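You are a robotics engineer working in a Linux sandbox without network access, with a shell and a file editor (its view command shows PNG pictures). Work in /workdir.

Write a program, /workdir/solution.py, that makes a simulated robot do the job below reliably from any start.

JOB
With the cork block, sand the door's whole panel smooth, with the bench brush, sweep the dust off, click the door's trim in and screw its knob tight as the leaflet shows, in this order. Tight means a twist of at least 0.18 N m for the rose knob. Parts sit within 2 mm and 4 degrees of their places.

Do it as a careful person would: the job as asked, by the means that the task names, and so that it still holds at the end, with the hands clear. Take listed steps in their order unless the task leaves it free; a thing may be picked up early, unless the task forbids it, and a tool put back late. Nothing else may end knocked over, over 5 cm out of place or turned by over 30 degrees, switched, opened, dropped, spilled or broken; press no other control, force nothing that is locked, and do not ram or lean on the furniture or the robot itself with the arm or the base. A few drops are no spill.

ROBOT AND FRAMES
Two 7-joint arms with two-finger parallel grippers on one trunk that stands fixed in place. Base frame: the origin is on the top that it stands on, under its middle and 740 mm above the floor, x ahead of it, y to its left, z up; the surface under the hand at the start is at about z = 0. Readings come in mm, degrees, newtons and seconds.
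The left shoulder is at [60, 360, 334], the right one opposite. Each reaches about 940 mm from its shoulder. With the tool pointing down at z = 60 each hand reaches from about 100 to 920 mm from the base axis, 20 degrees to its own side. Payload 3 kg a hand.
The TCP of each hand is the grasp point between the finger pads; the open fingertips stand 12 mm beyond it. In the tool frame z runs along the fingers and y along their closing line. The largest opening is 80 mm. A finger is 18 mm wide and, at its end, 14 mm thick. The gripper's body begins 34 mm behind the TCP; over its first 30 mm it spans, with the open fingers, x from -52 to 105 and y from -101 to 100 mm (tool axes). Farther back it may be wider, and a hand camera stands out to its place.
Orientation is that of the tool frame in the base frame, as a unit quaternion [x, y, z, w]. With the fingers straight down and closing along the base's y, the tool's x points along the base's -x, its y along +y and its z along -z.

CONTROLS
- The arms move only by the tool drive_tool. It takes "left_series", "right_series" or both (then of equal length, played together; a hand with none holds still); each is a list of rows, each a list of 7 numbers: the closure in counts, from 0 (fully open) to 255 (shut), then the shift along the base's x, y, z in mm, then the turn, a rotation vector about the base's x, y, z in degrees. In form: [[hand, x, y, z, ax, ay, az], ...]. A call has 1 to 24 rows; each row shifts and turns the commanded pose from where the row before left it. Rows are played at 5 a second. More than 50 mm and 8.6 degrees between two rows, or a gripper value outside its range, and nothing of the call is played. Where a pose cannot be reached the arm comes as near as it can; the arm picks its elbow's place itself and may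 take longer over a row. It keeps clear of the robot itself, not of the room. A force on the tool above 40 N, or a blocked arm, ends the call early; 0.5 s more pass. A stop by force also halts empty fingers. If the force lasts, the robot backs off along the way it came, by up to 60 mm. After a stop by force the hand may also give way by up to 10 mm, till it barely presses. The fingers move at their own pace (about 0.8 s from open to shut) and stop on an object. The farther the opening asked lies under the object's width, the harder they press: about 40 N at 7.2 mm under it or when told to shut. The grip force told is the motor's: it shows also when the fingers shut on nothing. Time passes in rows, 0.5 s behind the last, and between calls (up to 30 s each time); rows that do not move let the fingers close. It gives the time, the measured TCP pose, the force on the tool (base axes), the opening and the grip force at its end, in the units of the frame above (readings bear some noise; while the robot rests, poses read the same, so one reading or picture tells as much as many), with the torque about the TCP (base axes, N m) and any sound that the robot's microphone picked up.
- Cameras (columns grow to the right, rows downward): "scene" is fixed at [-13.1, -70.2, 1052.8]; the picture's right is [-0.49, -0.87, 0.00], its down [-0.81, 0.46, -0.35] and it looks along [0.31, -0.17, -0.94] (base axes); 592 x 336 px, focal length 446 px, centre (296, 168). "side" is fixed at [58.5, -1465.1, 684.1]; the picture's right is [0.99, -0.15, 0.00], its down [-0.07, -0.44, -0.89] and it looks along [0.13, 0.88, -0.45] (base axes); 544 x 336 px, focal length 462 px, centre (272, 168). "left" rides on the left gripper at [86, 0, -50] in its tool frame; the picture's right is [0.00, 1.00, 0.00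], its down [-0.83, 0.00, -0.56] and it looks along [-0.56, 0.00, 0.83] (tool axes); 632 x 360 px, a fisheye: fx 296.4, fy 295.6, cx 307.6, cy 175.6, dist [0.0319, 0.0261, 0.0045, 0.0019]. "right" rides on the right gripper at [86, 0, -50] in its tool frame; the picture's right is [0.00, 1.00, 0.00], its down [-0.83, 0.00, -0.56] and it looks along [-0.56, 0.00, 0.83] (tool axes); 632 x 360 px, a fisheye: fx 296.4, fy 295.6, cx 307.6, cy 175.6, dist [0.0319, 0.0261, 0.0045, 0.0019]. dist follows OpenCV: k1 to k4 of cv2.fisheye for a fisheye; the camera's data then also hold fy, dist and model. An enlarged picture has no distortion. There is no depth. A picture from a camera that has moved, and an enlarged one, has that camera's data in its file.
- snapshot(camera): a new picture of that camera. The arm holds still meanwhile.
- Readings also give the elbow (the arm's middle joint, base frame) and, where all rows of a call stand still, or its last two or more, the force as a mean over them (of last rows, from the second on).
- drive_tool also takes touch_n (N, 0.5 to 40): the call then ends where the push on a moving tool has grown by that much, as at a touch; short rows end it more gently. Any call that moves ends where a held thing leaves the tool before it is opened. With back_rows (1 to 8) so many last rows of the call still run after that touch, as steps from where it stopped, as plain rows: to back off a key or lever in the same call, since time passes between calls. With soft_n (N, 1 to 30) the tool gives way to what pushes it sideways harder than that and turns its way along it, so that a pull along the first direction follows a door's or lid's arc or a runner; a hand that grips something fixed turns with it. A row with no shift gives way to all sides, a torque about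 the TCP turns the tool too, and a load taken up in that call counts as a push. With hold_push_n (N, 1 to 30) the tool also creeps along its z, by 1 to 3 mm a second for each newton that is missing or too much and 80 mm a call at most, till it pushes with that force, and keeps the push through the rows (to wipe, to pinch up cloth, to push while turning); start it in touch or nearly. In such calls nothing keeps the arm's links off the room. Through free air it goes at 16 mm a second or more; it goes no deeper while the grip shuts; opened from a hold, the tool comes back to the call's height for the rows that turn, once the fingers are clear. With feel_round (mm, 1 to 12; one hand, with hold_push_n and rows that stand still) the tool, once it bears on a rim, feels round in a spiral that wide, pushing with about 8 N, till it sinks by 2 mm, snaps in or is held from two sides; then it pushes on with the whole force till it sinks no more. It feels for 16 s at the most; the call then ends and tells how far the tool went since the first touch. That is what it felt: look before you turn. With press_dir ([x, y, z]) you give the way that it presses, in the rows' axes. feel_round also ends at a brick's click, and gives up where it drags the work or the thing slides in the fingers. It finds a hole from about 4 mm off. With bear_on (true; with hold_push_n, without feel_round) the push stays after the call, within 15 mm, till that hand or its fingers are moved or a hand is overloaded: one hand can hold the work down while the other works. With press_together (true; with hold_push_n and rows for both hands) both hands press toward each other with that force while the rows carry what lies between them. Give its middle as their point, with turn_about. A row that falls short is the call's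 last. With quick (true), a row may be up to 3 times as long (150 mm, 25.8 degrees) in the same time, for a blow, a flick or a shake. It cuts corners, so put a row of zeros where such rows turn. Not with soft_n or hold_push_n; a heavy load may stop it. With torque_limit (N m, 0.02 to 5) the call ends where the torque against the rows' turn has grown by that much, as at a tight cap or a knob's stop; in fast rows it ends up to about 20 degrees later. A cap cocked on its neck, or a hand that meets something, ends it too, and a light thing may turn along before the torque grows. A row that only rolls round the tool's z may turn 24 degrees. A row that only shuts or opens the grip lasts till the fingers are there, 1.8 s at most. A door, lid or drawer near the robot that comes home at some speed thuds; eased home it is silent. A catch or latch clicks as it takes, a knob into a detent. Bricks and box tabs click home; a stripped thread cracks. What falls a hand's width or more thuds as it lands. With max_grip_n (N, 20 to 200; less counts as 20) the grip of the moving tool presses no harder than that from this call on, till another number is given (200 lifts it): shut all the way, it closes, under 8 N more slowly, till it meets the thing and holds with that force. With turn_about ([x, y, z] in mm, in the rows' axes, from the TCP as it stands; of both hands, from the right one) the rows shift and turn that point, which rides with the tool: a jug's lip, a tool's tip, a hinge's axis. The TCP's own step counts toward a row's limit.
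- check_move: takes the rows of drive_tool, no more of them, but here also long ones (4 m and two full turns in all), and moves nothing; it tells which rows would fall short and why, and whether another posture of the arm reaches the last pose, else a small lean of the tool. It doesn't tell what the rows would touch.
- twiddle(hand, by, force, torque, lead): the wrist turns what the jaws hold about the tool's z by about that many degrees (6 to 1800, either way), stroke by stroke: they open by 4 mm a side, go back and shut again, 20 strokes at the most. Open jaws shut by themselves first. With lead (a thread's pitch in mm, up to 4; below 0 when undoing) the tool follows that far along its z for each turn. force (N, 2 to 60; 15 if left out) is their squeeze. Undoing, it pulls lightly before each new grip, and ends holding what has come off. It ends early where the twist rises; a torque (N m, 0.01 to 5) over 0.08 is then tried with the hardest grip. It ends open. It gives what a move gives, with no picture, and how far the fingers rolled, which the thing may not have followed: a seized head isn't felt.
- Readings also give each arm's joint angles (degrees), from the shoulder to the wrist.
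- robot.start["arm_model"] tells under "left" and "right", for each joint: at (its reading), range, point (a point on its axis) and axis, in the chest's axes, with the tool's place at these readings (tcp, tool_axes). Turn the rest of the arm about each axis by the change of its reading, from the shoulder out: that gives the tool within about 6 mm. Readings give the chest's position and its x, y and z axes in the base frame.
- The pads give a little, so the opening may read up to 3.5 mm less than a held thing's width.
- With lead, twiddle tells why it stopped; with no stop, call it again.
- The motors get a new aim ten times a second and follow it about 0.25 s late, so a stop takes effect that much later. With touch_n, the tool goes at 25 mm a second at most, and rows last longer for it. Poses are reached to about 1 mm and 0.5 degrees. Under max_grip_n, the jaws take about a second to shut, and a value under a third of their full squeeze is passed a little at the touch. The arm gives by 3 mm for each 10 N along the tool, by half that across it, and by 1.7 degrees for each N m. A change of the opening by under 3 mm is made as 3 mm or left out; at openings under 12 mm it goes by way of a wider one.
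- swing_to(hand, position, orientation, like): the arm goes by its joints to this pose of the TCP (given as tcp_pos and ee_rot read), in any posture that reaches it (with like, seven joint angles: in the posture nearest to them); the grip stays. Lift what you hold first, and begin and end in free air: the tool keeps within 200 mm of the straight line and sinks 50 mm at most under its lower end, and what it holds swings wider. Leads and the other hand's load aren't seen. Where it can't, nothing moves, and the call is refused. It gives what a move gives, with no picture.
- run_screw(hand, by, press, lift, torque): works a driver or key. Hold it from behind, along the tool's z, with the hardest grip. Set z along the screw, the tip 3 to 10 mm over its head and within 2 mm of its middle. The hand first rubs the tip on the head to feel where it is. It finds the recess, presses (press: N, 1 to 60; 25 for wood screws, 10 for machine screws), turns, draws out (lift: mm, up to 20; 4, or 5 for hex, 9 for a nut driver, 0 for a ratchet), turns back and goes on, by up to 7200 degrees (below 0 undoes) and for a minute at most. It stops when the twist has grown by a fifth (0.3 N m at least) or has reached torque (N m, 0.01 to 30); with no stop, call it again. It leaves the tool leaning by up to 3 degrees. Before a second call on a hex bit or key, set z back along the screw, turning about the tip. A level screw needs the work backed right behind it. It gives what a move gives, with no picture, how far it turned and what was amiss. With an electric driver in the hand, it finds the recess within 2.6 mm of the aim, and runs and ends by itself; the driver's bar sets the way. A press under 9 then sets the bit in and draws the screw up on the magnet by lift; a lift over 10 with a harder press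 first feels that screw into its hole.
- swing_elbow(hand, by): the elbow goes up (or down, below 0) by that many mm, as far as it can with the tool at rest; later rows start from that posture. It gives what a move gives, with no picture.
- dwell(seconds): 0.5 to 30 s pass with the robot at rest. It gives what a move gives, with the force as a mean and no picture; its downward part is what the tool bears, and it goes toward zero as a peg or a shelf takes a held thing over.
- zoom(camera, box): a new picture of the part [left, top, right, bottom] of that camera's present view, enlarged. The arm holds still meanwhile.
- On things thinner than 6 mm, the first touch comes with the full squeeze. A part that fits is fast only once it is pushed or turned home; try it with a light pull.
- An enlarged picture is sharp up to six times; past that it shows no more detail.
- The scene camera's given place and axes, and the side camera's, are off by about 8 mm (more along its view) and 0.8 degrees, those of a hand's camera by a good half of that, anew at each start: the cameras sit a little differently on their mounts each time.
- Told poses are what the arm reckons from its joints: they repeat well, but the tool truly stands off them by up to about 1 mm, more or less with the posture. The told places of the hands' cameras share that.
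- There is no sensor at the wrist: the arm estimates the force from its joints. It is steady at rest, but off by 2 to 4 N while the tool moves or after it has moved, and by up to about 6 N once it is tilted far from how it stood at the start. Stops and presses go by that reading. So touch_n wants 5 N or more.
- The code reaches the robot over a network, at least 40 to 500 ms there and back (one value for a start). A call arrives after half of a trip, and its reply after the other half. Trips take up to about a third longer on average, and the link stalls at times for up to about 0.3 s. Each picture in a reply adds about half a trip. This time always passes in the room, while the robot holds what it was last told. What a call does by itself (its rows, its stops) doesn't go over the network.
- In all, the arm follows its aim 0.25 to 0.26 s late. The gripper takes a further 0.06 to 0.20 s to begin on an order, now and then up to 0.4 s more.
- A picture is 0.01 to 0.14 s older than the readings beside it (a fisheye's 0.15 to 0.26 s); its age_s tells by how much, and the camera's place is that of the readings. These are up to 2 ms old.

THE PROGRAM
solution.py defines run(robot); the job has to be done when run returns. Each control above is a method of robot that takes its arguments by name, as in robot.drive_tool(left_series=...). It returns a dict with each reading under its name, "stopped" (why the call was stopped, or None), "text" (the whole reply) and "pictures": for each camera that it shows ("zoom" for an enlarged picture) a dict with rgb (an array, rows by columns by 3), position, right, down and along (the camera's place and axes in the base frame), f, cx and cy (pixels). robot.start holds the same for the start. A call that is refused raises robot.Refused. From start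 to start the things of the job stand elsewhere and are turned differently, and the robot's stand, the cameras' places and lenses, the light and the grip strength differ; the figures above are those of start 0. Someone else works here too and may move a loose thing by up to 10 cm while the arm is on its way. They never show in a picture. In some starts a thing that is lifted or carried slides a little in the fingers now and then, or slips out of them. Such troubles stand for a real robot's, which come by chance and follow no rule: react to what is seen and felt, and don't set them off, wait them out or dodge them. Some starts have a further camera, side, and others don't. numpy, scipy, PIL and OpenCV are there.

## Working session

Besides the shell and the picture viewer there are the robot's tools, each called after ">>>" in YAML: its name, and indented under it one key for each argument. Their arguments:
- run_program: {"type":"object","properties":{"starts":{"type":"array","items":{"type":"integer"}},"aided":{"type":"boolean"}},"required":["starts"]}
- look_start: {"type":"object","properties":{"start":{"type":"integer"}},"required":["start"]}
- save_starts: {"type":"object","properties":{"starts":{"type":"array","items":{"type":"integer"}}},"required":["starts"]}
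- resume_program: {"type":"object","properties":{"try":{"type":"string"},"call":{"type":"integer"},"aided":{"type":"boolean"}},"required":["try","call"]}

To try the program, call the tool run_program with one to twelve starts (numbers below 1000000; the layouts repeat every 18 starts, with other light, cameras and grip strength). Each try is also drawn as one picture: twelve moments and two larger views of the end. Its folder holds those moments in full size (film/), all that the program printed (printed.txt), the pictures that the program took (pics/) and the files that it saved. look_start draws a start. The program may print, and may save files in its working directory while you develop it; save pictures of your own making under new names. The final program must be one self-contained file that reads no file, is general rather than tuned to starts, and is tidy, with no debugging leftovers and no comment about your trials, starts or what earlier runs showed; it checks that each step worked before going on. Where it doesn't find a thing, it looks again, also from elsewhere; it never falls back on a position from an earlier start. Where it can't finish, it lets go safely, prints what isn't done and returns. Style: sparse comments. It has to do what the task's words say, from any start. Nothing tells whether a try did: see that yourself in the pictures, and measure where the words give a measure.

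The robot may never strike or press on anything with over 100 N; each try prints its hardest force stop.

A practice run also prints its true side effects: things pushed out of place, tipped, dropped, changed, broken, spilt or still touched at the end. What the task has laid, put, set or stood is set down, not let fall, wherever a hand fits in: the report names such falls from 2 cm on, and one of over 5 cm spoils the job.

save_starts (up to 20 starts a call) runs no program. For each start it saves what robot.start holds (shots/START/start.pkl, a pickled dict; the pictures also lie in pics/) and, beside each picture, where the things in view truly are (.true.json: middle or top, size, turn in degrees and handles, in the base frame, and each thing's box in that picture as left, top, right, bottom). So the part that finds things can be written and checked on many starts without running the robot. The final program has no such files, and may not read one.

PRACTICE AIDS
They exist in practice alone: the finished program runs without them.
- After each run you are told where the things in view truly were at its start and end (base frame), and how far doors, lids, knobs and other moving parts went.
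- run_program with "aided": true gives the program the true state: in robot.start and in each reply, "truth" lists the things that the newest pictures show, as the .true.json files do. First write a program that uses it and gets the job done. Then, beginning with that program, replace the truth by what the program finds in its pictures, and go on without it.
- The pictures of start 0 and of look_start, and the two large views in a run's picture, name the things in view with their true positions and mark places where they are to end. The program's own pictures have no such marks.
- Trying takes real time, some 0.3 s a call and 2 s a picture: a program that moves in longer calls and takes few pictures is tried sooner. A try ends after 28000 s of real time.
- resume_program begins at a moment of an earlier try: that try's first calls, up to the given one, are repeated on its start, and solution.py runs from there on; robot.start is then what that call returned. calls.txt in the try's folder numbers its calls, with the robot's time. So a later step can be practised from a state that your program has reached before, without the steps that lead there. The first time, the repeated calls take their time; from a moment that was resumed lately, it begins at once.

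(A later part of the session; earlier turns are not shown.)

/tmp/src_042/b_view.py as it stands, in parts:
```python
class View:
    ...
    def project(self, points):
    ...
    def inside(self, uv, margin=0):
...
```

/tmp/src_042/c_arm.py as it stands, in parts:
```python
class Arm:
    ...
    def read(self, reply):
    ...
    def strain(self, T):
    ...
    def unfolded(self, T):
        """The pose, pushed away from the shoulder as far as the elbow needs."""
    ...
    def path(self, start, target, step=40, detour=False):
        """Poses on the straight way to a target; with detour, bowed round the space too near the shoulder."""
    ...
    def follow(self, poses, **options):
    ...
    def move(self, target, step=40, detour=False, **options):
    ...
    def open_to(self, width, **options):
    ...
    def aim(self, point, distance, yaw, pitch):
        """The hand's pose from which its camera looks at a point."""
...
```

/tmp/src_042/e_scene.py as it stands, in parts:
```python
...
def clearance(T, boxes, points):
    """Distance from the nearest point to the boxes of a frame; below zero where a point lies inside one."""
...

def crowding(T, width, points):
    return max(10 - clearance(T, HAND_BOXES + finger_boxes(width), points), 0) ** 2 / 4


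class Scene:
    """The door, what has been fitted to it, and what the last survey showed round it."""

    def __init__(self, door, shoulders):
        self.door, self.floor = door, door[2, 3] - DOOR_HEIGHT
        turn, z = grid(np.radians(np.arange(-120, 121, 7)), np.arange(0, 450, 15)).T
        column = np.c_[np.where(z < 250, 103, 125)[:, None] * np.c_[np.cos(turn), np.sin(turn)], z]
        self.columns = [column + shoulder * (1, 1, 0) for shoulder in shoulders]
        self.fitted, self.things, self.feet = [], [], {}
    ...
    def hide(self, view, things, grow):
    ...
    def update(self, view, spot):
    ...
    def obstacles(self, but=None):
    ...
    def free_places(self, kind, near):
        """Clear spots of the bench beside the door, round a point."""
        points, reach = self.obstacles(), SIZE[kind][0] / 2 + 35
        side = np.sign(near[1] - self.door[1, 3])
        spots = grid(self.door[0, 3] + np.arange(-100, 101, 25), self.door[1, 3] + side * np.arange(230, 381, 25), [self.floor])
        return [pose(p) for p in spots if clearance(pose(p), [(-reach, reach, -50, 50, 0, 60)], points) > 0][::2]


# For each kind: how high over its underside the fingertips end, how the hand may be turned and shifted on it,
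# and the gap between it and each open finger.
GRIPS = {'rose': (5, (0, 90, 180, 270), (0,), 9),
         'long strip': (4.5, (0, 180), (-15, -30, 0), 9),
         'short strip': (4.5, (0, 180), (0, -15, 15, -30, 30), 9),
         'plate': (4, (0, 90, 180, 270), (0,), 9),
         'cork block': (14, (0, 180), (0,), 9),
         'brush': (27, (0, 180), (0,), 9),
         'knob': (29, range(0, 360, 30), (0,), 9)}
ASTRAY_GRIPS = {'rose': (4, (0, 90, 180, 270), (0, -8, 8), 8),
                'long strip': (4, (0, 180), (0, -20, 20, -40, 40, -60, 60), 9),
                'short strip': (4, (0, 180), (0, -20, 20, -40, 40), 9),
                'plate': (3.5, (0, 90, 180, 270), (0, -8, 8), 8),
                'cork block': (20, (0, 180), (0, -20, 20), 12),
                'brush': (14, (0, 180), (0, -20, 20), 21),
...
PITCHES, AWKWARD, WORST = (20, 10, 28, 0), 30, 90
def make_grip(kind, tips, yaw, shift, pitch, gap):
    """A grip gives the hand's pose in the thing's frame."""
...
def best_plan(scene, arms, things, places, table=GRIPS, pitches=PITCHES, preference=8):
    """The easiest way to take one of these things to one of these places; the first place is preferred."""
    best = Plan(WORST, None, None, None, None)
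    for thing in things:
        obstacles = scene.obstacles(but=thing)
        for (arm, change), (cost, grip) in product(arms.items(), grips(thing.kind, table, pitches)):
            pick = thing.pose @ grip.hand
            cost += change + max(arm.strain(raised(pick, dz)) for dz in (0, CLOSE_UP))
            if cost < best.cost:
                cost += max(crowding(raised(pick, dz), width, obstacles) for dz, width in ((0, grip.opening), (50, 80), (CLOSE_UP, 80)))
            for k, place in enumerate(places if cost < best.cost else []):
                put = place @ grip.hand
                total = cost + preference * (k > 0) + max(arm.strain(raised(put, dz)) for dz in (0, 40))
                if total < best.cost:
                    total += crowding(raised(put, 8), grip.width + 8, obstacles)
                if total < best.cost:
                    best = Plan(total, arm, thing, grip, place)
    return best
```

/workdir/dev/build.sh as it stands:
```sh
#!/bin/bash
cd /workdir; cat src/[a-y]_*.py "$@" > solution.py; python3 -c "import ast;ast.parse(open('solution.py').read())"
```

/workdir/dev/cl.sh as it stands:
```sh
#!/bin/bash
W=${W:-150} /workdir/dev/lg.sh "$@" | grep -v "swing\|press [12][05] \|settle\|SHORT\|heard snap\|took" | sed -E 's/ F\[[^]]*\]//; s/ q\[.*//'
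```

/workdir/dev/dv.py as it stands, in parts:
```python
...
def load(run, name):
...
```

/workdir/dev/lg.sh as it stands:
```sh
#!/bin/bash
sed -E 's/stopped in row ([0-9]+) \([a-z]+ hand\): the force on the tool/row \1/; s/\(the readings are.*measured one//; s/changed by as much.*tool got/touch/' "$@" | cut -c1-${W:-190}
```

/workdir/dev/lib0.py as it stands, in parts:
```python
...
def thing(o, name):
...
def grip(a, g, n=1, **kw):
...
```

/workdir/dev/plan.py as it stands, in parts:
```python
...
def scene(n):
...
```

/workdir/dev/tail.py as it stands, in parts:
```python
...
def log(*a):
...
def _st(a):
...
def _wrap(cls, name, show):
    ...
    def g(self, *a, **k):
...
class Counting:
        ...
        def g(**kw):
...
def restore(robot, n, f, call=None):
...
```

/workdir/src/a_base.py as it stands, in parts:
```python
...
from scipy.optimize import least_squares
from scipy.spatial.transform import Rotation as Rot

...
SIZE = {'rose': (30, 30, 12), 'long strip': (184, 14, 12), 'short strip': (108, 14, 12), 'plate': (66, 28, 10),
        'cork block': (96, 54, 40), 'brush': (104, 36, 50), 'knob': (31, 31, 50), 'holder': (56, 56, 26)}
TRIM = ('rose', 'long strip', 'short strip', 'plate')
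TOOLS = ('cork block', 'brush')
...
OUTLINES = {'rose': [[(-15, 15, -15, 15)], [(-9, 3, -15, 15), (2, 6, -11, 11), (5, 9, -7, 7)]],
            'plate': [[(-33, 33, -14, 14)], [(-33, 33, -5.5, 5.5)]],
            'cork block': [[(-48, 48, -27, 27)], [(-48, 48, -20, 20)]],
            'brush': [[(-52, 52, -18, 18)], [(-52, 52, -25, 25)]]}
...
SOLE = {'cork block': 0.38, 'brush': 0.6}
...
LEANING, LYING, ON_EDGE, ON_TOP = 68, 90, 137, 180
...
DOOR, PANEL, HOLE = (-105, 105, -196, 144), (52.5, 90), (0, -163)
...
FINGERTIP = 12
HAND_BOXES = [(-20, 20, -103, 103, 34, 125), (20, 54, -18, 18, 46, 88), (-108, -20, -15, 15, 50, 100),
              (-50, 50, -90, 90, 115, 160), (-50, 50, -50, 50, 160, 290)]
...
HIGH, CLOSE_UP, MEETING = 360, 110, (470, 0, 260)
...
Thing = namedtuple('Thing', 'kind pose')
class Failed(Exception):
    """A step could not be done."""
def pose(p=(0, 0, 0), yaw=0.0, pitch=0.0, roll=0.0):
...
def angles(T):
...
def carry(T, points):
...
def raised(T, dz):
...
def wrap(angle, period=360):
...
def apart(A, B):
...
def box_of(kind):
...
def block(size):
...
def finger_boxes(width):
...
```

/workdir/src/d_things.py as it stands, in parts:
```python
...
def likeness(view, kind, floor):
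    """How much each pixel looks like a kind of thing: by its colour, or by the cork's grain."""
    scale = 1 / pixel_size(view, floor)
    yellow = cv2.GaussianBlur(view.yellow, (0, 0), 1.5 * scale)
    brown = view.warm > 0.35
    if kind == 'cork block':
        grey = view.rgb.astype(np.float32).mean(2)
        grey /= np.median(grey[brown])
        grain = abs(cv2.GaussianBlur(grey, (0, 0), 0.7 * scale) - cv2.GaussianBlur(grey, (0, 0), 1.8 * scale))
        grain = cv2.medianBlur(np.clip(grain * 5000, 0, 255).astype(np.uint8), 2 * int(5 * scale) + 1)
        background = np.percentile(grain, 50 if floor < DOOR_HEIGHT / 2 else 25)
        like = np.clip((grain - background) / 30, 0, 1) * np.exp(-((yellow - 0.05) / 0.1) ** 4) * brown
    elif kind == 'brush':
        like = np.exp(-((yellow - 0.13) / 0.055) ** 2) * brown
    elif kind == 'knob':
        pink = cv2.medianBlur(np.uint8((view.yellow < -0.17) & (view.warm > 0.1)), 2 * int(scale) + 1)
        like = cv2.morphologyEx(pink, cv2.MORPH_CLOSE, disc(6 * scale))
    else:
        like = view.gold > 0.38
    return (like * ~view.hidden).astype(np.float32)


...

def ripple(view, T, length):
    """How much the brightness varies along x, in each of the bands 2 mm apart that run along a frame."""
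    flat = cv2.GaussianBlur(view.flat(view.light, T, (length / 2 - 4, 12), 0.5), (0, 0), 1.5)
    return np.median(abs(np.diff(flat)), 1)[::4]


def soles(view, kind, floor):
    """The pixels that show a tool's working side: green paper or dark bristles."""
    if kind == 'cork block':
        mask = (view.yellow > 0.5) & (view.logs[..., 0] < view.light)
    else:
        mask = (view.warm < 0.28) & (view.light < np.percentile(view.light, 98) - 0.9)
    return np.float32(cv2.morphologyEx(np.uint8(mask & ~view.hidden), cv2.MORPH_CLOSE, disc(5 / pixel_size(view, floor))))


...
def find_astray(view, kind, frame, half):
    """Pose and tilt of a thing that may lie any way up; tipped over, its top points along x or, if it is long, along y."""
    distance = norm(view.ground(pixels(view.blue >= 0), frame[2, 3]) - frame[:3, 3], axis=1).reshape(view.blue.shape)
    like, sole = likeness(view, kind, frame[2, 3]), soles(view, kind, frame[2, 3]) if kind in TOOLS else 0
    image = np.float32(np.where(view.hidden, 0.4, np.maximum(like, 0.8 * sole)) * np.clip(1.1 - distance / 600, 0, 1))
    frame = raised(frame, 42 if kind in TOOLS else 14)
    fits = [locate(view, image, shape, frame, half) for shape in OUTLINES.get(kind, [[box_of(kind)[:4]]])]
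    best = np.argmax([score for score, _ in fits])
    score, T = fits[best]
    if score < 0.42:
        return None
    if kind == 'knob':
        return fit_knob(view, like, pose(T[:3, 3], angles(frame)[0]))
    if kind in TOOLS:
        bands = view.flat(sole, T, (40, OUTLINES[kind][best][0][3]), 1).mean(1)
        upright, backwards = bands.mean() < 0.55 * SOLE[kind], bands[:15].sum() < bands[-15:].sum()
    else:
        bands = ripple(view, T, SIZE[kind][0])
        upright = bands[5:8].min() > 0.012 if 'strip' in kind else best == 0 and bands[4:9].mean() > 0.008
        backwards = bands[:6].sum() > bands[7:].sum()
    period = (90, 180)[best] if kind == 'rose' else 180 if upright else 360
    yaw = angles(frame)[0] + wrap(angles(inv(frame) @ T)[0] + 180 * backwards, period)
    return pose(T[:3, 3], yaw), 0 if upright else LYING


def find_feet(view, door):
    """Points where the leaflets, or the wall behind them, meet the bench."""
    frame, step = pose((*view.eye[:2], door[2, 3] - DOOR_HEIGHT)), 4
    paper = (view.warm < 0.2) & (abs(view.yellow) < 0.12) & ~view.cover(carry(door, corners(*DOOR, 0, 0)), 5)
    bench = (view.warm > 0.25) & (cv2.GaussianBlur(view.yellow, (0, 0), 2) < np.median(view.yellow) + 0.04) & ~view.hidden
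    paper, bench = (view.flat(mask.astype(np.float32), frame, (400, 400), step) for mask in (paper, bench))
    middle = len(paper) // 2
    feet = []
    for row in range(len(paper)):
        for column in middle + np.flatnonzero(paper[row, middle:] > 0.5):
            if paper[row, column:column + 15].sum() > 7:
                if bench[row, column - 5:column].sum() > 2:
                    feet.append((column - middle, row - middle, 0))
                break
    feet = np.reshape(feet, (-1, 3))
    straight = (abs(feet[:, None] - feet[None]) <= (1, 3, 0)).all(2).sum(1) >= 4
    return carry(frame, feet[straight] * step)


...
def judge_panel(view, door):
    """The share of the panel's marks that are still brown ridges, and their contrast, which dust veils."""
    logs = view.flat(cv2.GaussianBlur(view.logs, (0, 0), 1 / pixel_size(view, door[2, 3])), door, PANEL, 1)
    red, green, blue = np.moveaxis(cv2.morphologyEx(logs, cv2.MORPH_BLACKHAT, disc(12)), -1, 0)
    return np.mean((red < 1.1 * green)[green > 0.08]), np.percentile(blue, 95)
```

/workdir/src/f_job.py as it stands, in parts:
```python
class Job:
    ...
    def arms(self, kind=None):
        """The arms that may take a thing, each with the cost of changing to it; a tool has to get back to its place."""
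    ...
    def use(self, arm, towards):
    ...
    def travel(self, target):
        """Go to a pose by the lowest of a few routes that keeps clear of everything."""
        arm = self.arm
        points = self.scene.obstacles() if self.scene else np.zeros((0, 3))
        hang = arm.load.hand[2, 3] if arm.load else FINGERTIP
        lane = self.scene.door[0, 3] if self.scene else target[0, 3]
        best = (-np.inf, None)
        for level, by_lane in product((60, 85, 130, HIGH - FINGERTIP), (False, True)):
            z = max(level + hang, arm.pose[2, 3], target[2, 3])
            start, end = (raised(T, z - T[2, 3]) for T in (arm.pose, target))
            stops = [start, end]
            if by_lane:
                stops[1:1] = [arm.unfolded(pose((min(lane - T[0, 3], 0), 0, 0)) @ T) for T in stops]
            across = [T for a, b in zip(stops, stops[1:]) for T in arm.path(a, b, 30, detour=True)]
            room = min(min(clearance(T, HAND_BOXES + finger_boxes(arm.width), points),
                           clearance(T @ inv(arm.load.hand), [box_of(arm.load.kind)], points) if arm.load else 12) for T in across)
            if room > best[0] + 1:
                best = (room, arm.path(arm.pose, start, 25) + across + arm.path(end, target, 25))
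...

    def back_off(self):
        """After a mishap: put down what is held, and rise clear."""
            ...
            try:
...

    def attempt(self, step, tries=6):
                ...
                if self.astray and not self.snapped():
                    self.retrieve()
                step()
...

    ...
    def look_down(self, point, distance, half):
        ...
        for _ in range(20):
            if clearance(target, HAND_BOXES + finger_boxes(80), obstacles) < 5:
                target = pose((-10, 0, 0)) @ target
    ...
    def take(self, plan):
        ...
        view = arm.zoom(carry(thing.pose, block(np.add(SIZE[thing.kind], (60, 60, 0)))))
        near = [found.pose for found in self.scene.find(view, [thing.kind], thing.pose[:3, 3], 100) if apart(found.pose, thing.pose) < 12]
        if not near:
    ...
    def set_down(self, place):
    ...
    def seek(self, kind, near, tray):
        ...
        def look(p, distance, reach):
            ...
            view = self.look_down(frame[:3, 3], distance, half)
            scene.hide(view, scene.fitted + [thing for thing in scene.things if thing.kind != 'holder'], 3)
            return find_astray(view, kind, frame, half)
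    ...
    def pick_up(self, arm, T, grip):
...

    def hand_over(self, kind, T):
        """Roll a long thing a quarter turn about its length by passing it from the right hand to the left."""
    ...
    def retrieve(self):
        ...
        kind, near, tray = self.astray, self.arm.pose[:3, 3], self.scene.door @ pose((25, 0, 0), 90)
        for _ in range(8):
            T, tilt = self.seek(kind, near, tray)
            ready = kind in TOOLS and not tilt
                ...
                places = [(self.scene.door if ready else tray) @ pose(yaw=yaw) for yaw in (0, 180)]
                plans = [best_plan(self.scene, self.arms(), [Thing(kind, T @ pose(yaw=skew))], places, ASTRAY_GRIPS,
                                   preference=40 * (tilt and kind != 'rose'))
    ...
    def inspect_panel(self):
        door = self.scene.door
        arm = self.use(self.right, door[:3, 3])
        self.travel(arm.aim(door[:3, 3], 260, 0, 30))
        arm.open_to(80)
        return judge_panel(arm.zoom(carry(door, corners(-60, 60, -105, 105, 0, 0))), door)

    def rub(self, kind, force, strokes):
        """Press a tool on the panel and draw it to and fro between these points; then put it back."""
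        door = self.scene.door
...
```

```bash
cd /workdir && python3 - <<'E'
def sub(p,a,b,n=1):
    s=open(p).read(); assert s.count(a)==n,(p,a,s.count(a)); open(p,'w').write(s.replace(a,b))
def between(p,a,b,new):
    s=open(p).read(); i=s.index(a); j=s.index(b,i); open(p,'w').write(s[:i]+new+s[j:])
sub('src/a_base.py',"from scipy.spatial","from scipy.signal import detrend\nfrom scipy.spatial")
p='src/d_things.py'
between(p,"def ripple","def soles",'''def ripple(view, T, length):
    """How much the brightness varies along x, in five bands 2 mm apart round a frame's x axis."""
    flat = cv2.GaussianBlur(view.flat(view.light, T, (length / 2 - 4, 6), 0.5), (0, 0), 1.5)
    return np.median(abs(np.diff(flat)), 1)[4:-4:4]


''')
between(p,"    if kind in TOOLS:\n        bands","def find_feet",'''    T = pose(T[:3, 3], angles(frame)[0] + wrap(angles(inv(frame) @ T)[0], 90 if (kind, best) == ('rose', 0) else 180))
    if kind in TOOLS:
        bands = view.flat(sole, T, (40, OUTLINES[kind][best][0][3]), 1).mean(1)
        upright, backwards = bands.mean() < 0.55 * SOLE[kind], bands[-15:].mean() > bands[:15].mean() + 0.2
    else:
        bands = ripple(view, T, SIZE[kind][0])
        upright = best == 0 and (bands[1:4].min() if 'strip' in kind else bands.mean()) > 0.008
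        # Trim that lies on its side has a ragged outline where its relief is.
        halves = np.array_split(view.flat(like, T, (SIZE[kind][0] / 2 - 5, 12), 0.25), 2)
        behind, ahead = (detrend(half.sum(0)).var() for half in halves)
        backwards = kind != 'rose' and behind > ahead + 0.9
    return (T, 0) if upright else (T @ pose(yaw=180 * backwards), LYING)


''')
sub(p,"    return np.mean((red < 1.1 * green)[green > 0.08]), np.percentile(blue, 95)","    marks = green > 0.08\n    return (marks & (red < 1.1 * green)).sum() / max(marks.sum(), 1), np.percentile(blue, 95)")
p='src/e_scene.py'
between(p,"def crowding","class Scene",'''def hand_boxes(width):
    return BODY_BOXES + finger_boxes(width)


def crowding(T, boxes, points):
    return max(10 - clearance(T, boxes, points), 0) ** 2 / 4


''')
sub('src/a_base.py',"HAND_BOXES","BODY_BOXES")
sub(p,"cost += max(crowding(raised(pick, dz), width, obstacles) for dz, width in ((0, grip.opening), (50, 80), (CLOSE_UP, 80)))",
"cost += max(crowding(raised(pick, dz), hand_boxes(80 if dz else grip.opening), obstacles) for dz in (0, 50, CLOSE_UP))")
sub(p,"crowding(raised(put, 8), grip.width + 8, obstacles)","crowding(raised(put, 8), hand_boxes(grip.width + 8), obstacles)")
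sub(p,'''0, 60)], points) > 0][::2]
''','''0, 60)], points) > 0][::2]

    def slides(self, kind, T):
        """Where a thing can be slid to in a straight line, without meeting anything or leaving what it rests on."""
        points, box, ends = self.obstacles(), [(*box_of(kind)[:4], 5, 40)], []
        least, farthest = min(clearance(T, box, points), 2) - 2, max(abs(T[1, 3] - self.door[1, 3]), 380)
        for yaw in range(0, 360, 45):
            for k in range(1, 7):
                end = T @ pose(carry(pose(yaw=yaw), (15 * k, 0, 0)))
                if clearance(end, box, points) < least or abs(self.level(end[:3, 3]) - T[2, 3]) > 3 or abs(end[1, 3] - self.door[1, 3]) > farthest:
                    break
                ends.append((k, end))
        return [end for k, end in sorted(ends, key=lambda pair: pair[0]) if k % 2 == 0]
''')
p='src/f_job.py'
between(p,"        best = (-np.inf, None)\n        for level","    def back_off",'''        best = (np.inf, None)
        for level, by_lane in product((60, 85, 130, HIGH - FINGERTIP), (False, True)):
            z = level + hang if by_lane else max(level + hang, arm.pose[2, 3], target[2, 3])
            stops = [raised(T, max(z - T[2, 3], 0)) for T in (arm.pose, target)]
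            if by_lane:
                stops[1:1] = [arm.unfolded(pose((min(lane - T[0, 3], 0), 0, 0)) @ T) for T in stops]
            up, down = arm.path(arm.pose, stops[0], 25), arm.path(stops[-1], target, 25)
            across = [T for a, b in zip(stops, stops[1:]) for T in arm.path(a, b, 30, detour=True)]
            cost = sum(crowding(T, BODY_BOXES, points) for T in up + down)
            cost += sum(crowding(T, hand_boxes(arm.width), points) for T in across)
            cost += sum(crowding(T @ inv(arm.load.hand), [box_of(arm.load.kind)], points) for T in across if arm.load)
            if cost < 0.7 * best[0]:
                best = (cost, up + across + down)
            if cost < 1:
                break
        arm.follow(best[1])

''')
sub(p,"clearance(target, HAND_BOXES + finger_boxes(80), obstacles)","clearance(target, hand_boxes(80), obstacles)")
sub(p,"apart(found.pose, thing.pose) < 12]","apart(found.pose, thing.pose) < 18]")
sub(p,"scene.hide(view, scene.fitted + [thing for thing in scene.things if thing.kind != 'holder'], 3)","scene.hide(view, [thing for thing in scene.fitted + scene.things if thing.kind in TRIM], 3)")
between(p,"        arm = self.use(self.right, door[:3, 3])\n        self.travel(arm.aim(door","    def rub",'''        self.use(self.right, door[:3, 3])
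        view = self.look_down(door[:3, 3], 260, 105)
        if not view.inside(view.project(carry(door, block((2 * PANEL[0], 2 * PANEL[1], 0))))).all():
            raise Failed('the panel could not be looked at')
        return judge_panel(view, door)

''')
sub(p,'''    def hand_over(self''','''    def drag(self, arm, kind, T, goal):
        """Slide a thing along under the shut fingertips."""
        points = self.scene.obstacles()
        tops = [T @ make_grip(kind, min(SIZE[kind]), yaw, -4, 20, 0).hand for yaw in range(0, 360, 90)]
        top = min(tops, key=lambda hand: arm.strain(hand) + crowding(hand, hand_boxes(0), points))
        self.use(arm, T[:3, 3]).open_to(0)
        self.travel(raised(top, 45))
        arm.move(raised(top, -8), 2, touch_n=6)
        arm.follow(arm.path(arm.pose, goal @ inv(T) @ arm.pose, 6), hold_push_n=7, press_dir=[0, 0, -1])
        arm.move(raised(arm.pose, 40), 10)

    def fetch(self, kind, T, places, preference):
        """Bring a stray thing to one of these places, or just slide it out of a tight spot; gives where it went."""
        def plan_for(poses):
            return best_plan(self.scene, self.arms(), [Thing(kind, at) for at in poses], places, ASTRAY_GRIPS, preference=preference)
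        skews = (0, 22, -22, 45, -45) if kind == 'knob' else (0,)
        plan = min((plan_for([T @ pose(yaw=skew)]) for skew in skews), key=lambda plan: plan.cost // 15)
        slid = plan_for(self.scene.slides(kind, T)) if plan.cost > AWKWARD else plan
        if slid.cost + 25 < plan.cost:
            self.drag(slid.arm, kind, T, slid.thing.pose)
            return slid.thing.pose[:3, 3]
        if not plan.arm:
            raise Failed(f'the {kind} lies where it cannot be taken')
        self.pick_up(plan.arm, plan.thing.pose, plan.grip)
        self.set_down(plan.place)
        return plan.place[:3, 3]

    def hand_over(self''')
between(p,"                plans = [best_plan","            elif kind == 'knob':\n                if self.scoop",'''                near = self.fetch(kind, T, places, 40 * (tilt and kind != 'rose'))
''')
sub(p,"        for _ in range(8):\n            T, tilt","        for _ in range(10):\n            T, tilt")
E
grep -n "HAND_BOXES" src/* dev/tail.py dev/drop.py; cat >> dev/tail.py <<'E'
_wrap(Job, 'drag', lambda j, r, a, k, T, g: log('  dragged', T[:3, 3].round(), g[:3, 3].round(), _st(a)))
E
for s in 6 8 11 5 1; do grep -n "retrieve" runs/043_start$s/log.txt | tr '\n' ';' | sed 's/== call//g; s/retrieve//g'; echo; done
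cat > /tmp/e1.py <<'E'
exec(open('/workdir/dev/dv.py').read())
import time
for s,kind,T in ((6,'long strip',pose((340,-99,0),1)),(8,'long strip',pose((351,-103,0),0)),(11,'plate',pose((447,-526,0),0)),(5,'brush',pose((215,-615,0),0))):
    import re
    n=int(re.findall(r'== call (\d+) t\d+ retrieve '+kind,open(f'runs/043_start{s}/log.txt').read())[0])
    st=pickle.load(open(f'runs/043_start{s}/state_{n:03d}.pkl','rb'))
    class R: start=pickle.load(open(f'shots/{s}/start.pkl','rb'))
    job=Job(R()); sc=job.scene=Scene(st['scene']['door'],[job.left.shoulder,job.right.shoulder]); sc.__dict__.update(st['scene']); sc.fitted=[Thing(*t) for t in sc.fitted]; sc.things=[Thing(*t) for t in sc.things]
    tray=sc.door@pose((25,0,0),90); places=[tray,tray@pose(yaw=180)]
    t=time.time(); p=best_plan(sc,job.arms(),[Thing(kind,T)],places,ASTRAY_GRIPS,preference=40); t1=time.time()
    ends=sc.slides(kind,T); q=best_plan(sc,job.arms(),[Thing(kind,e) for e in ends],places,ASTRAY_GRIPS,preference=40)
    print(s,n,kind,round(p.cost),len(ends),round(q.cost),q.arm and (q.arm.side,q.thing.pose[:3,3],q.grip.hand[:3,3]),round(t1-t,1),round(time.time()-t1,1))
E
python3 /tmp/e1.py
```

```text
12: 54 t94  cork block;29: 95 t167  cork block;76: 230 t454  brush;104: 300 t591  rose;134: 362 t723  rose;195: 502 t999  long strip;201: 521 t1030  long strip;207: 541 t1061  long strip;213: 564 t1098  long strip;227: 605 t1172  short strip;254: 682 t1310  plate;285: 758 t1443  knob;
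13: 55 t86  cork block;42: 135 t232  brush;70: 206 t360  rose;103: 283 t493  long strip;112: 306 t535  long strip;119: 329 t577  long strip;125: 350 t607  long strip;139: 392 t682  short strip;178: 507 t906  plate;
13: 57 t113  cork block;52: 171 t381  brush;80: 245 t540  rose;88: 262 t573  rose;126: 351 t768  rose;138: 373 t808  rose;180: 467 t1002  long strip;197: 513 t1105  long strip;225: 574 t1239  short strip;256: 675 t1486  short strip;293: 785 t1733  plate;301: 804 t1769  plate;309: 823 t1804  plate;317: 842 t1838  plate;331: 878 t1908  knob;
13: 56 t99  cork block;44: 141 t269  brush;53: 161 t302  brush;61: 180 t331  brush;69: 201 t363  brush;
12: 54 t92  cork block;41: 143 t258  brush;
6 502 long strip 60 5 10 ('right', array([ 250.01, -100.57,    0.  ]), array([-60.  ,   0.  ,  18.82])) 0.7 2.9
8 283 long strip 49 4 13 ('right', array([ 261., -103.,    0.]), array([-60.  ,   0.  ,  18.82])) 0.6 2.2
11 785 plate 50 3 6 ('right', array([ 357., -526.,    0.]), array([ 0.  ,  0.  , 16.88])) 0.3 0.8
5 141 brush 47 9 3 ('right', array([ 257.43, -657.43,    0.  ]), array([ 0.  ,  0.  , 28.35])) 0.1 0.4
```

```bash
cd /workdir && cat > dev/exp11.py <<'E'

def run(robot):
    import glob, re
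    best = None
    for d in glob.glob('/workdir/runs/04[3-9]_start*'):
        for n, t in re.findall(r'== call (\d+) t(\d+) ', open(d + '/log.txt').read()):
            if (d[-10:].split('start')[1], n) in CASES.get(d.split('/')[-1][:3], ()) and abs(int(t) - robot.start['clock']) < 1.5: best = (d, int(n))
    d, n = best
    job = restore(robot, int(d.split('start')[1]), d + '/state_%03d.pkl' % n)
    step = job.set_knob if not job.astray else lambda: None
    print(job.attempt(step, 3))
CASES = {'043': [('6', '502'), ('8', '283'), ('8', '561'), ('11', '785'), ('5', '141'), ('1', '143'), ('2', '688')]}
E
dev/build.sh dev/tail.py dev/drop.py dev/exp11.py
```

```text
(no output)
```

>>> resume_program:
  try: "runs/043_start5"
  call: 141
  aided: true

```text
start 5: the program crashed; ended at 269 s after 0 calls; force stops 0; side effects: none; picture: runs/044_start5/film.png
truly, at the start (base frame, mm): cork block middle [189.0, -558.0, 20.0], turned -6.0 degrees; rough door paint middle [335.0, -284.0, 31.0], turned -90.0 degrees; bench brush middle [192.0, -659.0, 25.0], turned -9.0 degrees; door dust middle [335.0, -284.0, 31.0], turned -90.0 degrees; leaf backplate middle [360.0, -608.0, 6.0], turned -80.0 degrees; corner rose middle [374.0, 106.0, 10.0], turned -70.0 degrees; corner rose middle [379.0, 51.0, 10.0], turned -84.0 degrees; corner rose middle [581.0, 73.0, 10.0], turned -65.0 degrees; corner rose middle [434.0, 41.0, 10.0], turned -115.0 degrees; long beading strip middle [297.0, -55.0, 8.0], turned 1.0 degrees; long beading strip middle [282.0, -14.0, 8.0], turned 2.0 degrees; short beading strip middle [166.0, 28.0, 8.0], turned -95.0 degrees; short beading strip middle [243.0, 92.0, 8.0], turned -98.0 degrees; rose knob middle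 [460.0, -581.0, 33.0], turned -88.0 degrees; door leaflet middle [580.0, -227.0, 133.0], turned -92.0 degrees; thumb nut middle [365.0, 165.0, 7.0], turned 0.0 degrees
truly, at the end (base frame, mm): cork block middle [189.0, -559.0, 20.0], turned -6.0 degrees; rough door paint middle [335.0, -284.0, 31.0], turned -90.0 degrees; bench brush middle [215.0, -630.0, 18.0], turned -5.0 degrees; door dust middle [335.0, -284.0, 31.0], turned -90.0 degrees; leaf backplate middle [360.0, -608.0, 6.0], turned -80.0 degrees; corner rose middle [374.0, 106.0, 10.0], turned -70.0 degrees; corner rose middle [379.0, 51.0, 10.0], turned -84.0 degrees; corner rose middle [581.0, 73.0, 10.0], turned -65.0 degrees; corner rose middle [434.0, 41.0, 10.0], turned -115.0 degrees; long beading strip middle [297.0, -55.0, 8.0], turned 1.0 degrees; long beading strip middle [282.0, -14.0, 8.0], turned 2.0 degrees; short beading strip middle [166.0, 28.0, 8.0], turned -95.0 degrees; short beading strip middle [243.0, 92.0, 8.0], turned -98.0 degrees; rose knob middle [460.0, -581.0, 33.0], turned -88.0 degrees; knob holder middle [460.0, -581.0, 13.0], turned -88.0 degrees; foam roller middle [385.0, 570.0, 50.0], turned 0.0 degrees
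Traceback (most recent call last):
  File "solution.py", line 1495, in run
    for n, t in re.findall(r'== call (\d+) t(\d+) ', open(d + '/log.txt').read()):
                                                     ~~~~^^^^^^^^^^^^^^^^
FileNotFoundError: [Errno 2] No such file or directory: '/workdir/runs/044_start5/log.txt'
```

>>> resume_program:
  try: "runs/043_start8"
  call: 283
  aided: true

```text
start 8: the program crashed; ended at 493 s after 0 calls; force stops 0; side effects: none; picture: runs/045_start8/film.png
truly, at the start (base frame, mm): cork block middle [399.0, -558.0, 20.0], turned -2.0 degrees; rough door paint middle [335.0, -284.0, 31.0], turned -90.0 degrees; bench brush middle [298.0, -690.0, 25.0], turned 1.0 degrees; door dust middle [335.0, -284.0, 31.0], turned -90.0 degrees; leaf backplate middle [375.0, -636.0, 6.0], turned -91.0 degrees; corner rose middle [329.0, 65.0, 10.0], turned -93.0 degrees; corner rose middle [380.0, 41.0, 10.0], turned -107.0 degrees; corner rose middle [490.0, 133.0, 10.0], turned -132.0 degrees; corner rose middle [526.0, 34.0, 10.0], turned -61.0 degrees; long beading strip middle [317.0, -71.0, 8.0], turned 8.0 degrees; long beading strip middle [363.0, -6.0, 8.0], turned -3.0 degrees; short beading strip middle [179.0, 16.0, 8.0], turned -112.0 degrees; short beading strip middle [242.0, 94.0, 8.0], turned -89.0 degrees; rose knob middle [529.0, -581.0, 33.0], turned -117.0 degrees; door leaflet middle [570.0, -275.0, 133.0], turned -91.0 degrees; knob holder middle [529.0, -581.0, 13.0], turned -117.0 degrees
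truly, at the end (base frame, mm): cork block middle [400.0, -558.0, 20.0], turned -1.0 degrees; rough door paint middle [335.0, -284.0, 31.0], turned -90.0 degrees; bench brush middle [298.0, -690.0, 25.0], turned 0.0 degrees; door dust middle [335.0, -284.0, 31.0], turned -90.0 degrees; leaf backplate middle [376.0, -636.0, 6.0], turned -91.0 degrees; corner rose middle [329.0, 65.0, 10.0], turned -93.0 degrees; corner rose middle [380.0, 41.0, 10.0], turned -107.0 degrees; corner rose middle [490.0, 133.0, 10.0], turned -132.0 degrees; corner rose middle [261.0, -396.0, 35.0], turned -90.0 degrees; long beading strip middle [317.0, -70.0, 8.0], turned 8.0 degrees; long beading strip middle [350.0, -101.0, 8.0], turned 0.0 degrees; short beading strip middle [179.0, 16.0, 8.0], turned -112.0 degrees; short beading strip middle [242.0, 94.0, 8.0], turned -89.0 degrees; rose knob middle [529.0, -589.0, 33.0], turned -112.0 degrees; thumb nut middle [305.0, 165.0, 7.0], turned 0.0 degrees; thumb nut middle [365.0, 165.0, 7.0], turned 0.0 degrees
Traceback (most recent call last):
  File "solution.py", line 1495, in run
    for n, t in re.findall(r'== call (\d+) t(\d+) ', open(d + '/log.txt').read()):
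                                                     ~~~~^^^^^^^^^^^^^^^^
FileNotFoundError: [Errno 2] No such file or directory: '/workdir/runs/045_start8/log.txt'
```

```bash
cd /workdir && cat > dev/exp11.py <<'E'

def run(robot):
    import re
    for d, n in CASES:
        d = '/workdir/runs/' + d
        t = re.findall(r'== call %d t(\d+) ' % n, open(d + '/log.txt').read())[0]
        if abs(int(t) - robot.start['clock']) < 1.5: break
    job = restore(robot, int(d.split('start')[1]), d + '/state_%03d.pkl' % n)
    step = job.set_knob if not job.astray else lambda: None
    print(job.attempt(step, 3))
CASES = [('043_start6', 502), ('043_start8', 283), ('043_start8', 561), ('043_start11', 785), ('043_start5', 141), ('043_start1', 143), ('043_start2', 688)]
E
dev/build.sh dev/tail.py dev/drop.py dev/exp11.py
```

```text
(no output)
```

>>> resume_program:
  try: "runs/043_start8"
  call: 283
  aided: true

```text
start 8: the program ran to its end; ended at 784 s after 134 calls; force stops 0; side effects: none; picture: runs/046_start8/film.png
truly, at the start (base frame, mm): cork block middle [399.0, -558.0, 20.0], turned -2.0 degrees; rough door paint middle [335.0, -284.0, 31.0], turned -90.0 degrees; bench brush middle [298.0, -690.0, 25.0], turned 1.0 degrees; door dust middle [335.0, -284.0, 31.0], turned -90.0 degrees; leaf backplate middle [375.0, -636.0, 6.0], turned -91.0 degrees; corner rose middle [329.0, 65.0, 10.0], turned -93.0 degrees; corner rose middle [380.0, 41.0, 10.0], turned -107.0 degrees; corner rose middle [490.0, 133.0, 10.0], turned -132.0 degrees; corner rose middle [526.0, 34.0, 10.0], turned -61.0 degrees; long beading strip middle [317.0, -71.0, 8.0], turned 8.0 degrees; long beading strip middle [363.0, -6.0, 8.0], turned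 -3.0 degrees; short beading strip middle [179.0, 16.0, 8.0], turned -112.0 degrees; short beading strip middle [242.0, 94.0, 8.0], turned -89.0 degrees; rose knob middle [529.0, -581.0, 33.0], turned -117.0 degrees; door leaflet middle [570.0, -275.0, 133.0], turned -91.0 degrees; knob holder middle [529.0, -581.0, 13.0], turned -117.0 degrees
truly, at the end (base frame, mm): cork block middle [400.0, -558.0, 20.0], turned -1.0 degrees; rough door paint middle [335.0, -284.0, 31.0], turned -90.0 degrees; bench brush middle [298.0, -690.0, 25.0], turned 0.0 degrees; leaf backplate middle [376.0, -636.0, 6.0], turned -91.0 degrees; corner rose middle [329.0, 65.0, 10.0], turned -93.0 degrees; corner rose middle [380.0, 41.0, 10.0], turned -107.0 degrees; corner rose middle [490.0, 133.0, 10.0], turned -132.0 degrees; corner rose middle [261.0, -396.0, 35.0], turned -90.0 degrees; long beading strip middle [317.0, -70.0, 8.0], turned 8.0 degrees; long beading strip middle [361.0, -287.0, 38.0], turned -90.0 degrees; short beading strip middle [179.0, 16.0, 8.0], turned -112.0 degrees; short beading strip middle [242.0, 94.0, 8.0], turned -89.0 degrees; rose knob middle [529.0, -589.0, 33.0], turned -112.0 degrees; door leaflet middle [558.0, -343.0, 133.0], turned -90.0 degrees; foam roller middle [385.0, 570.0, 50.0], turned 0.0 degrees; rose sleeve middle [285.0, 670.0, 48.0], turned 0.0 degrees
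True
```

>>> resume_program:
  try: "runs/043_start5"
  call: 141
  aided: true

```text
start 5: the program ran to its end; ended at 433 s after 74 calls; force stops 0; side effects: none; picture: runs/047_start5/film.png
truly, at the start (base frame, mm): cork block middle [189.0, -558.0, 20.0], turned -6.0 degrees; rough door paint middle [335.0, -284.0, 31.0], turned -90.0 degrees; bench brush middle [192.0, -659.0, 25.0], turned -9.0 degrees; door dust middle [335.0, -284.0, 31.0], turned -90.0 degrees; leaf backplate middle [360.0, -608.0, 6.0], turned -80.0 degrees; corner rose middle [374.0, 106.0, 10.0], turned -70.0 degrees; corner rose middle [379.0, 51.0, 10.0], turned -84.0 degrees; corner rose middle [581.0, 73.0, 10.0], turned -65.0 degrees; corner rose middle [434.0, 41.0, 10.0], turned -115.0 degrees; long beading strip middle [297.0, -55.0, 8.0], turned 1.0 degrees; long beading strip middle [282.0, -14.0, 8.0], turned 2.0 degrees; short beading strip middle [166.0, 28.0, 8.0], turned -95.0 degrees; short beading strip middle [243.0, 92.0, 8.0], turned -98.0 degrees; rose knob middle [460.0, -581.0, 33.0], turned -88.0 degrees; door leaflet middle [580.0, -227.0, 133.0], turned -92.0 degrees; thumb nut middle [365.0, 165.0, 7.0], turned 0.0 degrees
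truly, at the end (base frame, mm): cork block middle [189.0, -559.0, 20.0], turned -6.0 degrees; rough door paint middle [335.0, -284.0, 31.0], turned -90.0 degrees; bench brush middle [363.0, -286.0, 55.0], turned 90.0 degrees; door dust middle [335.0, -284.0, 31.0], turned -90.0 degrees; leaf backplate middle [360.0, -608.0, 6.0], turned -80.0 degrees; corner rose middle [374.0, 106.0, 10.0], turned -70.0 degrees; corner rose middle [379.0, 51.0, 10.0], turned -84.0 degrees; corner rose middle [581.0, 73.0, 10.0], turned -65.0 degrees; corner rose middle [434.0, 41.0, 10.0], turned -115.0 degrees; long beading strip middle [297.0, -55.0, 8.0], turned 1.0 degrees; long beading strip middle [282.0, -14.0, 8.0], turned 2.0 degrees; short beading strip middle [166.0, 28.0, 8.0], turned -95.0 degrees; short beading strip middle [243.0, 92.0, 8.0], turned -98.0 degrees; rose knob middle [460.0, -581.0, 33.0], turned -88.0 degrees; door leaflet middle [580.0, -227.0, 133.0], turned -92.0 degrees; foam roller middle [385.0, 570.0, 50.0], turned 0.0 degrees
True
```

>>> resume_program:
  try: "runs/043_start1"
  call: 143
  aided: true

```text
start 1: the program ran to its end; ended at 530 s after 128 calls; force stops 0; side effects: none; picture: runs/048_start1/film.png
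truly, at the start (base frame, mm): cork block middle [337.0, -560.0, 20.0], turned 4.0 degrees; rough door paint middle [335.0, -284.0, 31.0], turned -90.0 degrees; bench brush middle [310.0, -656.0, 25.0], turned -3.0 degrees; door dust middle [335.0, -284.0, 31.0], turned -90.0 degrees; leaf backplate middle [487.0, -629.0, 6.0], turned -90.0 degrees; corner rose middle [293.0, 111.0, 10.0], turned -114.0 degrees; corner rose middle [346.0, 38.0, 10.0], turned -109.0 degrees; corner rose middle [523.0, 116.0, 10.0], turned -129.0 degrees; corner rose middle [409.0, 86.0, 10.0], turned -64.0 degrees; long beading strip middle [352.0, -74.0, 8.0], turned -5.0 degrees; long beading strip middle [414.0, -20.0, 8.0], turned -2.0 degrees; short beading strip middle [209.0, 19.0, 8.0], turned -81.0 degrees; short beading strip middle [175.0, 81.0, 8.0], turned -63.0 degrees; rose knob middle [464.0, -559.0, 33.0], turned -66.0 degrees; door leaflet middle [581.0, -269.0, 133.0], turned -90.0 degrees; knob holder middle [464.0, -559.0, 13.0], turned -66.0 degrees
truly, at the end (base frame, mm): cork block middle [337.0, -569.0, 20.0], turned 2.0 degrees; rough door paint middle [335.0, -284.0, 31.0], turned -90.0 degrees; bench brush middle [376.0, -282.0, 55.0], turned 84.0 degrees; door dust middle [335.0, -284.0, 31.0], turned -90.0 degrees; leaf backplate middle [487.0, -629.0, 6.0], turned -90.0 degrees; corner rose middle [293.0, 111.0, 10.0], turned -114.0 degrees; corner rose middle [346.0, 38.0, 10.0], turned -109.0 degrees; corner rose middle [523.0, 116.0, 10.0], turned -129.0 degrees; corner rose middle [409.0, 86.0, 10.0], turned -64.0 degrees; long beading strip middle [352.0, -74.0, 8.0], turned -5.0 degrees; long beading strip middle [414.0, -20.0, 8.0],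 turned -2.0 degrees; short beading strip middle [209.0, 19.0, 8.0], turned -81.0 degrees; short beading strip middle [175.0, 81.0, 8.0], turned -63.0 degrees; rose knob middle [464.0, -559.0, 33.0], turned -66.0 degrees; door leaflet middle [581.0, -269.0, 133.0], turned -90.0 degrees; wooden core middle [265.0, 580.0, 50.0], turned 0.0 degrees
Trouble: the brush slipped out of the fingers
True
```

```bash
cd /workdir && for d in runs/04[678]_*; do echo "## $d"; dev/cl.sh $d/log.txt | grep -v "score\|sight" | head -32; done
```

```text
## runs/046_start8
== call 283 t493 retrieve long strip
  seek long strip [ 350.6 -102.8   -0. ] 1 tilt 90
     truth ([350.0, -101.0, 8.0], 0.0, 140)
  dragged [ 351. -103.   -0.] [ 261. -105.   -0.] r t538 p[ 260.5 -100.6   69.8] a[-88.6  20.1   0. ] w0.0
  seek long strip [ 262.7 -105.6   -0. ] 0 tilt 90
     truth ([262.0, -102.0, 8.0], 0.0, 140)
  picked up [-60.   0.  19.] [ 0. 28.] dz 0.8 r t564 p[ 201.7 -106.1   43.3] a[ 0.2 28.2 -0.1] w16.9
  lowered -0.7 r t571 p[ 361.1 -343.3   49. ] a[90.1 27.8  0.2] w16.9
  seek long strip [ 360.1 -284.1   30. ] 90 tilt 90
     truth ([360.0, -284.0, 38.0], 90.0, 140)
  picked up [35.  0. 16.] [0. 0.] dz 0.3 r t602 p[ 359.7 -249.4   70.8] a[90.2  0.   0. ] w16.9
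  lowered 2.3 l t641 p[ 361.5 -249.2   48.8] a[-89.8   0.    0. ] w16.9
  seek long strip [ 369.1 -285.    30. ] -90 tilt 90
     truth ([369.0, -285.0, 37.0], -91.0, 90)
  picked up [ 0.  0. 19.] [ 0. 28.] dz 0.1 r t681 p[ 368.1 -284.5   73.8] a[-89.8  28.    0. ] w15.4
  lowered 0.1 r t691 p[ 360.7 -284.2   49.1] a[90.  28.  -0.2] w15.4
  seek long strip [ 361.1 -285.1   30. ] 90 tilt 90
     truth ([360.0, -285.0, 37.0], 90.0, 90)
  picked up [35.  0. 16.] [0. 0.] dz -0.0 r t725 p[ 360.3 -250.2   70.8] a[89.9  0.1  0.2] w15.4
  lowered 0.8 l t762 p[ 360.7 -251.5   47.3] a[-90.   -0.2   0.1] w13.0
  seek long strip [ 361.1 -287.1   30. ] 90 tilt 0
     truth ([361.0, -287.0, 38.0], -90.0, 0)
== call 417 t784 <lambda>
## runs/047_start5
== call 141 t269 retrieve brush
  seek brush [ 216.1 -627.5   -0. ] 175 tilt 90
     truth ([215.0, -630.0, 18.0], -5.0, 83)
  dragged [ 216. -628.   -0.] [ 246. -630.   -0.] r t300 p[ 246.8 -626.6   83.3] a[-95.3  19.8  -0.2] w0.0
  seek brush [ 244.9 -631.1   -0. ] 175 tilt 90
     truth ([245.0, -633.0, 18.0], -5.0, 83)
  picked up [ 0.  0. 27.] [180.  10.] dz 0.9 r t328 p[ 244.6 -631.3   53. ] a[-4.9 10.3 -0.2] w50.2
  lowered 0.0 r t336 p[ 359.2 -283.9   58.3] a[-90.    9.6  -0.1] w49.8
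  seek brush [ 361.4 -284.9   29.9] 90 tilt 90
     truth ([360.0, -283.0, 48.0], -90.0, 83)
  picked up [35.  0. 26.] [0. 0.] dz 0.5 r t370 p[ 361.  -249.4   81.4] a[89.8 -0.1  0.1] w50.2
  lowered 1.1 l t409 p[ 361.1 -250.7   70. ] a[-90.2  -0.2   0.2] w35.6
  seek brush [ 362.4 -285.8   29.9] 90 tilt 0
     truth ([363.0, -286.0, 55.0], 90.0, 0)
== call 215 t432 <lambda>
## runs/048_start1
== call 143 t258 retrieve brush
  seek brush [ 315.2 -530.7   40. ] -177 tilt 90
     truth ([309.0, -524.0, 42.0], 3.0, 149)
  picked up [ 0.  0. 29.] [180.  28.] dz 2.5 r t282 p[ 315.7 -531.    93.4] a[ 3.  27.4 -0.1] w28.4
  lowered 25.5 r t287 p[ 360.7 -285.7   86.8] a[-90.2  28.2   0.2] w28.0
  seek brush [ 362.8 -278.7   30. ] 91 tilt 90
     truth []
  picked up [35.  0. 26.] [0. 0.] dz 0.7 r t318 p[ 362.2 -243.2   81.7] a[91.3  0.2  0. ] w35.2
  lowered 0.4 l t357 p[ 361.4 -244.8   69.4] a[-88.9   0.1  -0.2] w49.0
  seek brush [ 359.8 -277.7   30. ] -88 tilt 90
     truth ([360.0, -279.0, 48.0], 91.0, 83)
  picked up [ 0.  0. 27.] [ 0. 10.] dz 0.7 r t397 p[ 359.6 -277.6   82.3] a[-88.   10.1  -0.2] w50.0
  lowered 0.4 r t408 p[ 360.1 -284.3   58.5] a[89.9 10.   0.1] w49.6
  seek brush [ 363.8 -281.7   30. ] 90 tilt 90
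     truth ([362.0, -283.0, 48.0], -90.0, 83)
   STOP stopped in row 4 (right hand): the held thing left the tool; the commanded pose is now the measured one r t439 p[ 363.2 -246.5   80.9] a[90.  
TROUBLE Failed('the brush slipped out of the fingers') r t439 p[ 363.2 -246.5   80.9] a[90.   0.2  0. ] w18.4
== call 231 t441 retrieve brush
  seek brush [ 376. -283.   30.] 84 tilt 90
     truth ([373.0, -285.0, 48.0], -97.0, 83)
  picked up [35.  0. 26.] [0. 0.] dz -0.3 r t469 p[ 379.4 -248.7   80.7] a[84.   0.1 -0.1] w49.6
  lowered 0.4 l t507 p[ 379.3 -249.4   69.4] a[-96.2  -0.2   0.1] w35.6
  seek brush [ 376.7 -281.6   30. ] 83 tilt 0
     truth ([376.0, -282.0, 55.0], 84.0, 0)
== call 271 t529 <lambda>
```

>>> resume_program:
  try: "runs/043_start8"
  call: 561
  aided: true

```text
start 8: the program ran to its end; ended at 1057 s after 35 calls; force stops 3, the hardest at 48 N; side effects: none; picture: runs/049_start8/film.png
truly, at the start (base frame, mm): cork block middle [399.0, -558.0, 20.0], turned -2.0 degrees; rough door paint middle [335.0, -284.0, 31.0], turned -90.0 degrees; bench brush middle [298.0, -690.0, 25.0], turned 1.0 degrees; door dust middle [335.0, -284.0, 31.0], turned -90.0 degrees; leaf backplate middle [375.0, -636.0, 6.0], turned -91.0 degrees; corner rose middle [329.0, 65.0, 10.0], turned -93.0 degrees; corner rose middle [380.0, 41.0, 10.0], turned -107.0 degrees; corner rose middle [490.0, 133.0, 10.0], turned -132.0 degrees; corner rose middle [526.0, 34.0, 10.0], turned -61.0 degrees; long beading strip middle [317.0, -71.0, 8.0], turned 8.0 degrees; long beading strip middle [363.0, -6.0, 8.0], turned -3.0 degrees; short beading strip middle [179.0, 16.0, 8.0], turned -112.0 degrees; short beading strip middle [242.0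, 94.0, 8.0], turned -89.0 degrees; rose knob middle [529.0, -581.0, 33.0], turned -117.0 degrees; door leaflet middle [570.0, -275.0, 133.0], turned -91.0 degrees; knob holder middle [529.0, -581.0, 13.0], turned -117.0 degrees
truly, at the end (base frame, mm): cork block middle [400.0, -558.0, 20.0], turned -1.0 degrees; rough door paint middle [335.0, -284.0, 31.0], turned -90.0 degrees; bench brush middle [298.0, -690.0, 25.0], turned 0.0 degrees; leaf backplate middle [335.0, -447.0, 31.0], turned -90.0 degrees; corner rose middle [329.0, 65.0, 10.0], turned -93.0 degrees; corner rose middle [380.0, 41.0, 10.0], turned -107.0 degrees; corner rose middle [490.0, 133.0, 10.0], turned -132.0 degrees; corner rose middle [261.0, -396.0, 35.0], turned -90.0 degrees; long beading strip middle [317.0, -69.0, 8.0], turned 8.0 degrees; long beading strip middle [351.0, -103.0, 7.0], turned 0.0 degrees; short beading strip middle [335.0, -396.0, 33.0], turned -90.0 degrees; short beading strip middle [242.0, 94.0, 8.0], turned -89.0 degrees; rose knob middle [530.0, -586.0, 33.0], turned -116.0 degrees; knob holder middle [530.0, -587.0, 13.0], turned -112.0 degrees; door leaflet middle [564.0, -338.0, 133.0], turned -88.0 degrees; foam roller middle [385.0, 570.0, 50.0], turned 0.0 degrees
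Trouble: stopped in row 19 (right hand): the force on the tool passed its limit at 40 N (the readings are from after the stop); the commanded pose is now the measured one
Trouble: stopped in row 20 (right hand): the force on the tool passed its limit at 48 N (the readings are from after the stop); the commanded pose is now the measured one
Trouble: the fingers did not close on the knob
False
```

```bash
cd /workdir && for d in runs/049_*; do echo "## $d"; dev/cl.sh $d/log.txt | grep -v "score\|sight" | head -32; done; dev/build.sh dev/tail.py dev/drop.py dev/exp10.py
```

```text
## runs/049_start8
== call 561 t996 set_knob
plan knob right cost 21 at [ 529. -588.    8.] 0 grip [ 0.  0. 44.] [-60.  28.] 49 to [ 336. -446.] 0
   STOP row 19 passed its limit at 40 N  r t1011 p[ 529.9 -589.2  230.9] a[-60.   28.2   0.2] w79.4
TROUBLE Failed('row 19 passed its limit at 40 N (the readings are from after the stop); the commanded pose is n r t1011 p[ 529.9 -589.2  230.9] a[-60.
== call 571 t1013 set_knob
plan knob right cost 19 at [ 529. -589.    8.] 0 grip [ 0.  0. 44.] [-60.  28.] 49 to [ 336. -446.] 0
   STOP row 20 passed its limit at 48 N  r t1024 p[ 534.5 -591.7  218.1] a[-57.7  27.3   5.2] w79.4
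TROUBLE Failed('row 20 passed its limit at 48 N (the readings are from after the stop); the commanded pose is n r t1024 p[ 534.5 -591.7  218.1] a[-57.
== call 578 t1026 set_knob
plan knob right cost 10 at [ 529. -589.    8.] 0 grip [ 0.  0. 44.] [-60.  28.] 49 to [ 336. -446.] 0
   STOP stopped in row 12 (right hand): the arm was blocked (forearm on something outside); the commanded pose is now the measured one r t1046 p[ 535.
   note ['the right forearm leant on something, up to 39 N']
   note ['the right forearm leant on something, up to 5 N']
   STOP stopped in row 12 (right hand): the arm was blocked (forearm on something outside); the commanded pose is now the measured one r t1052 p[ 535.
   note ['the right forearm leant on something, up to 40 N']
   note ['the right forearm leant on something, up to 5 N']
TROUBLE Failed('the fingers did not close on the knob') r t1054 p[ 536.7 -596.9   68.1] a[-60.   26.8   1.1] w0.0
```

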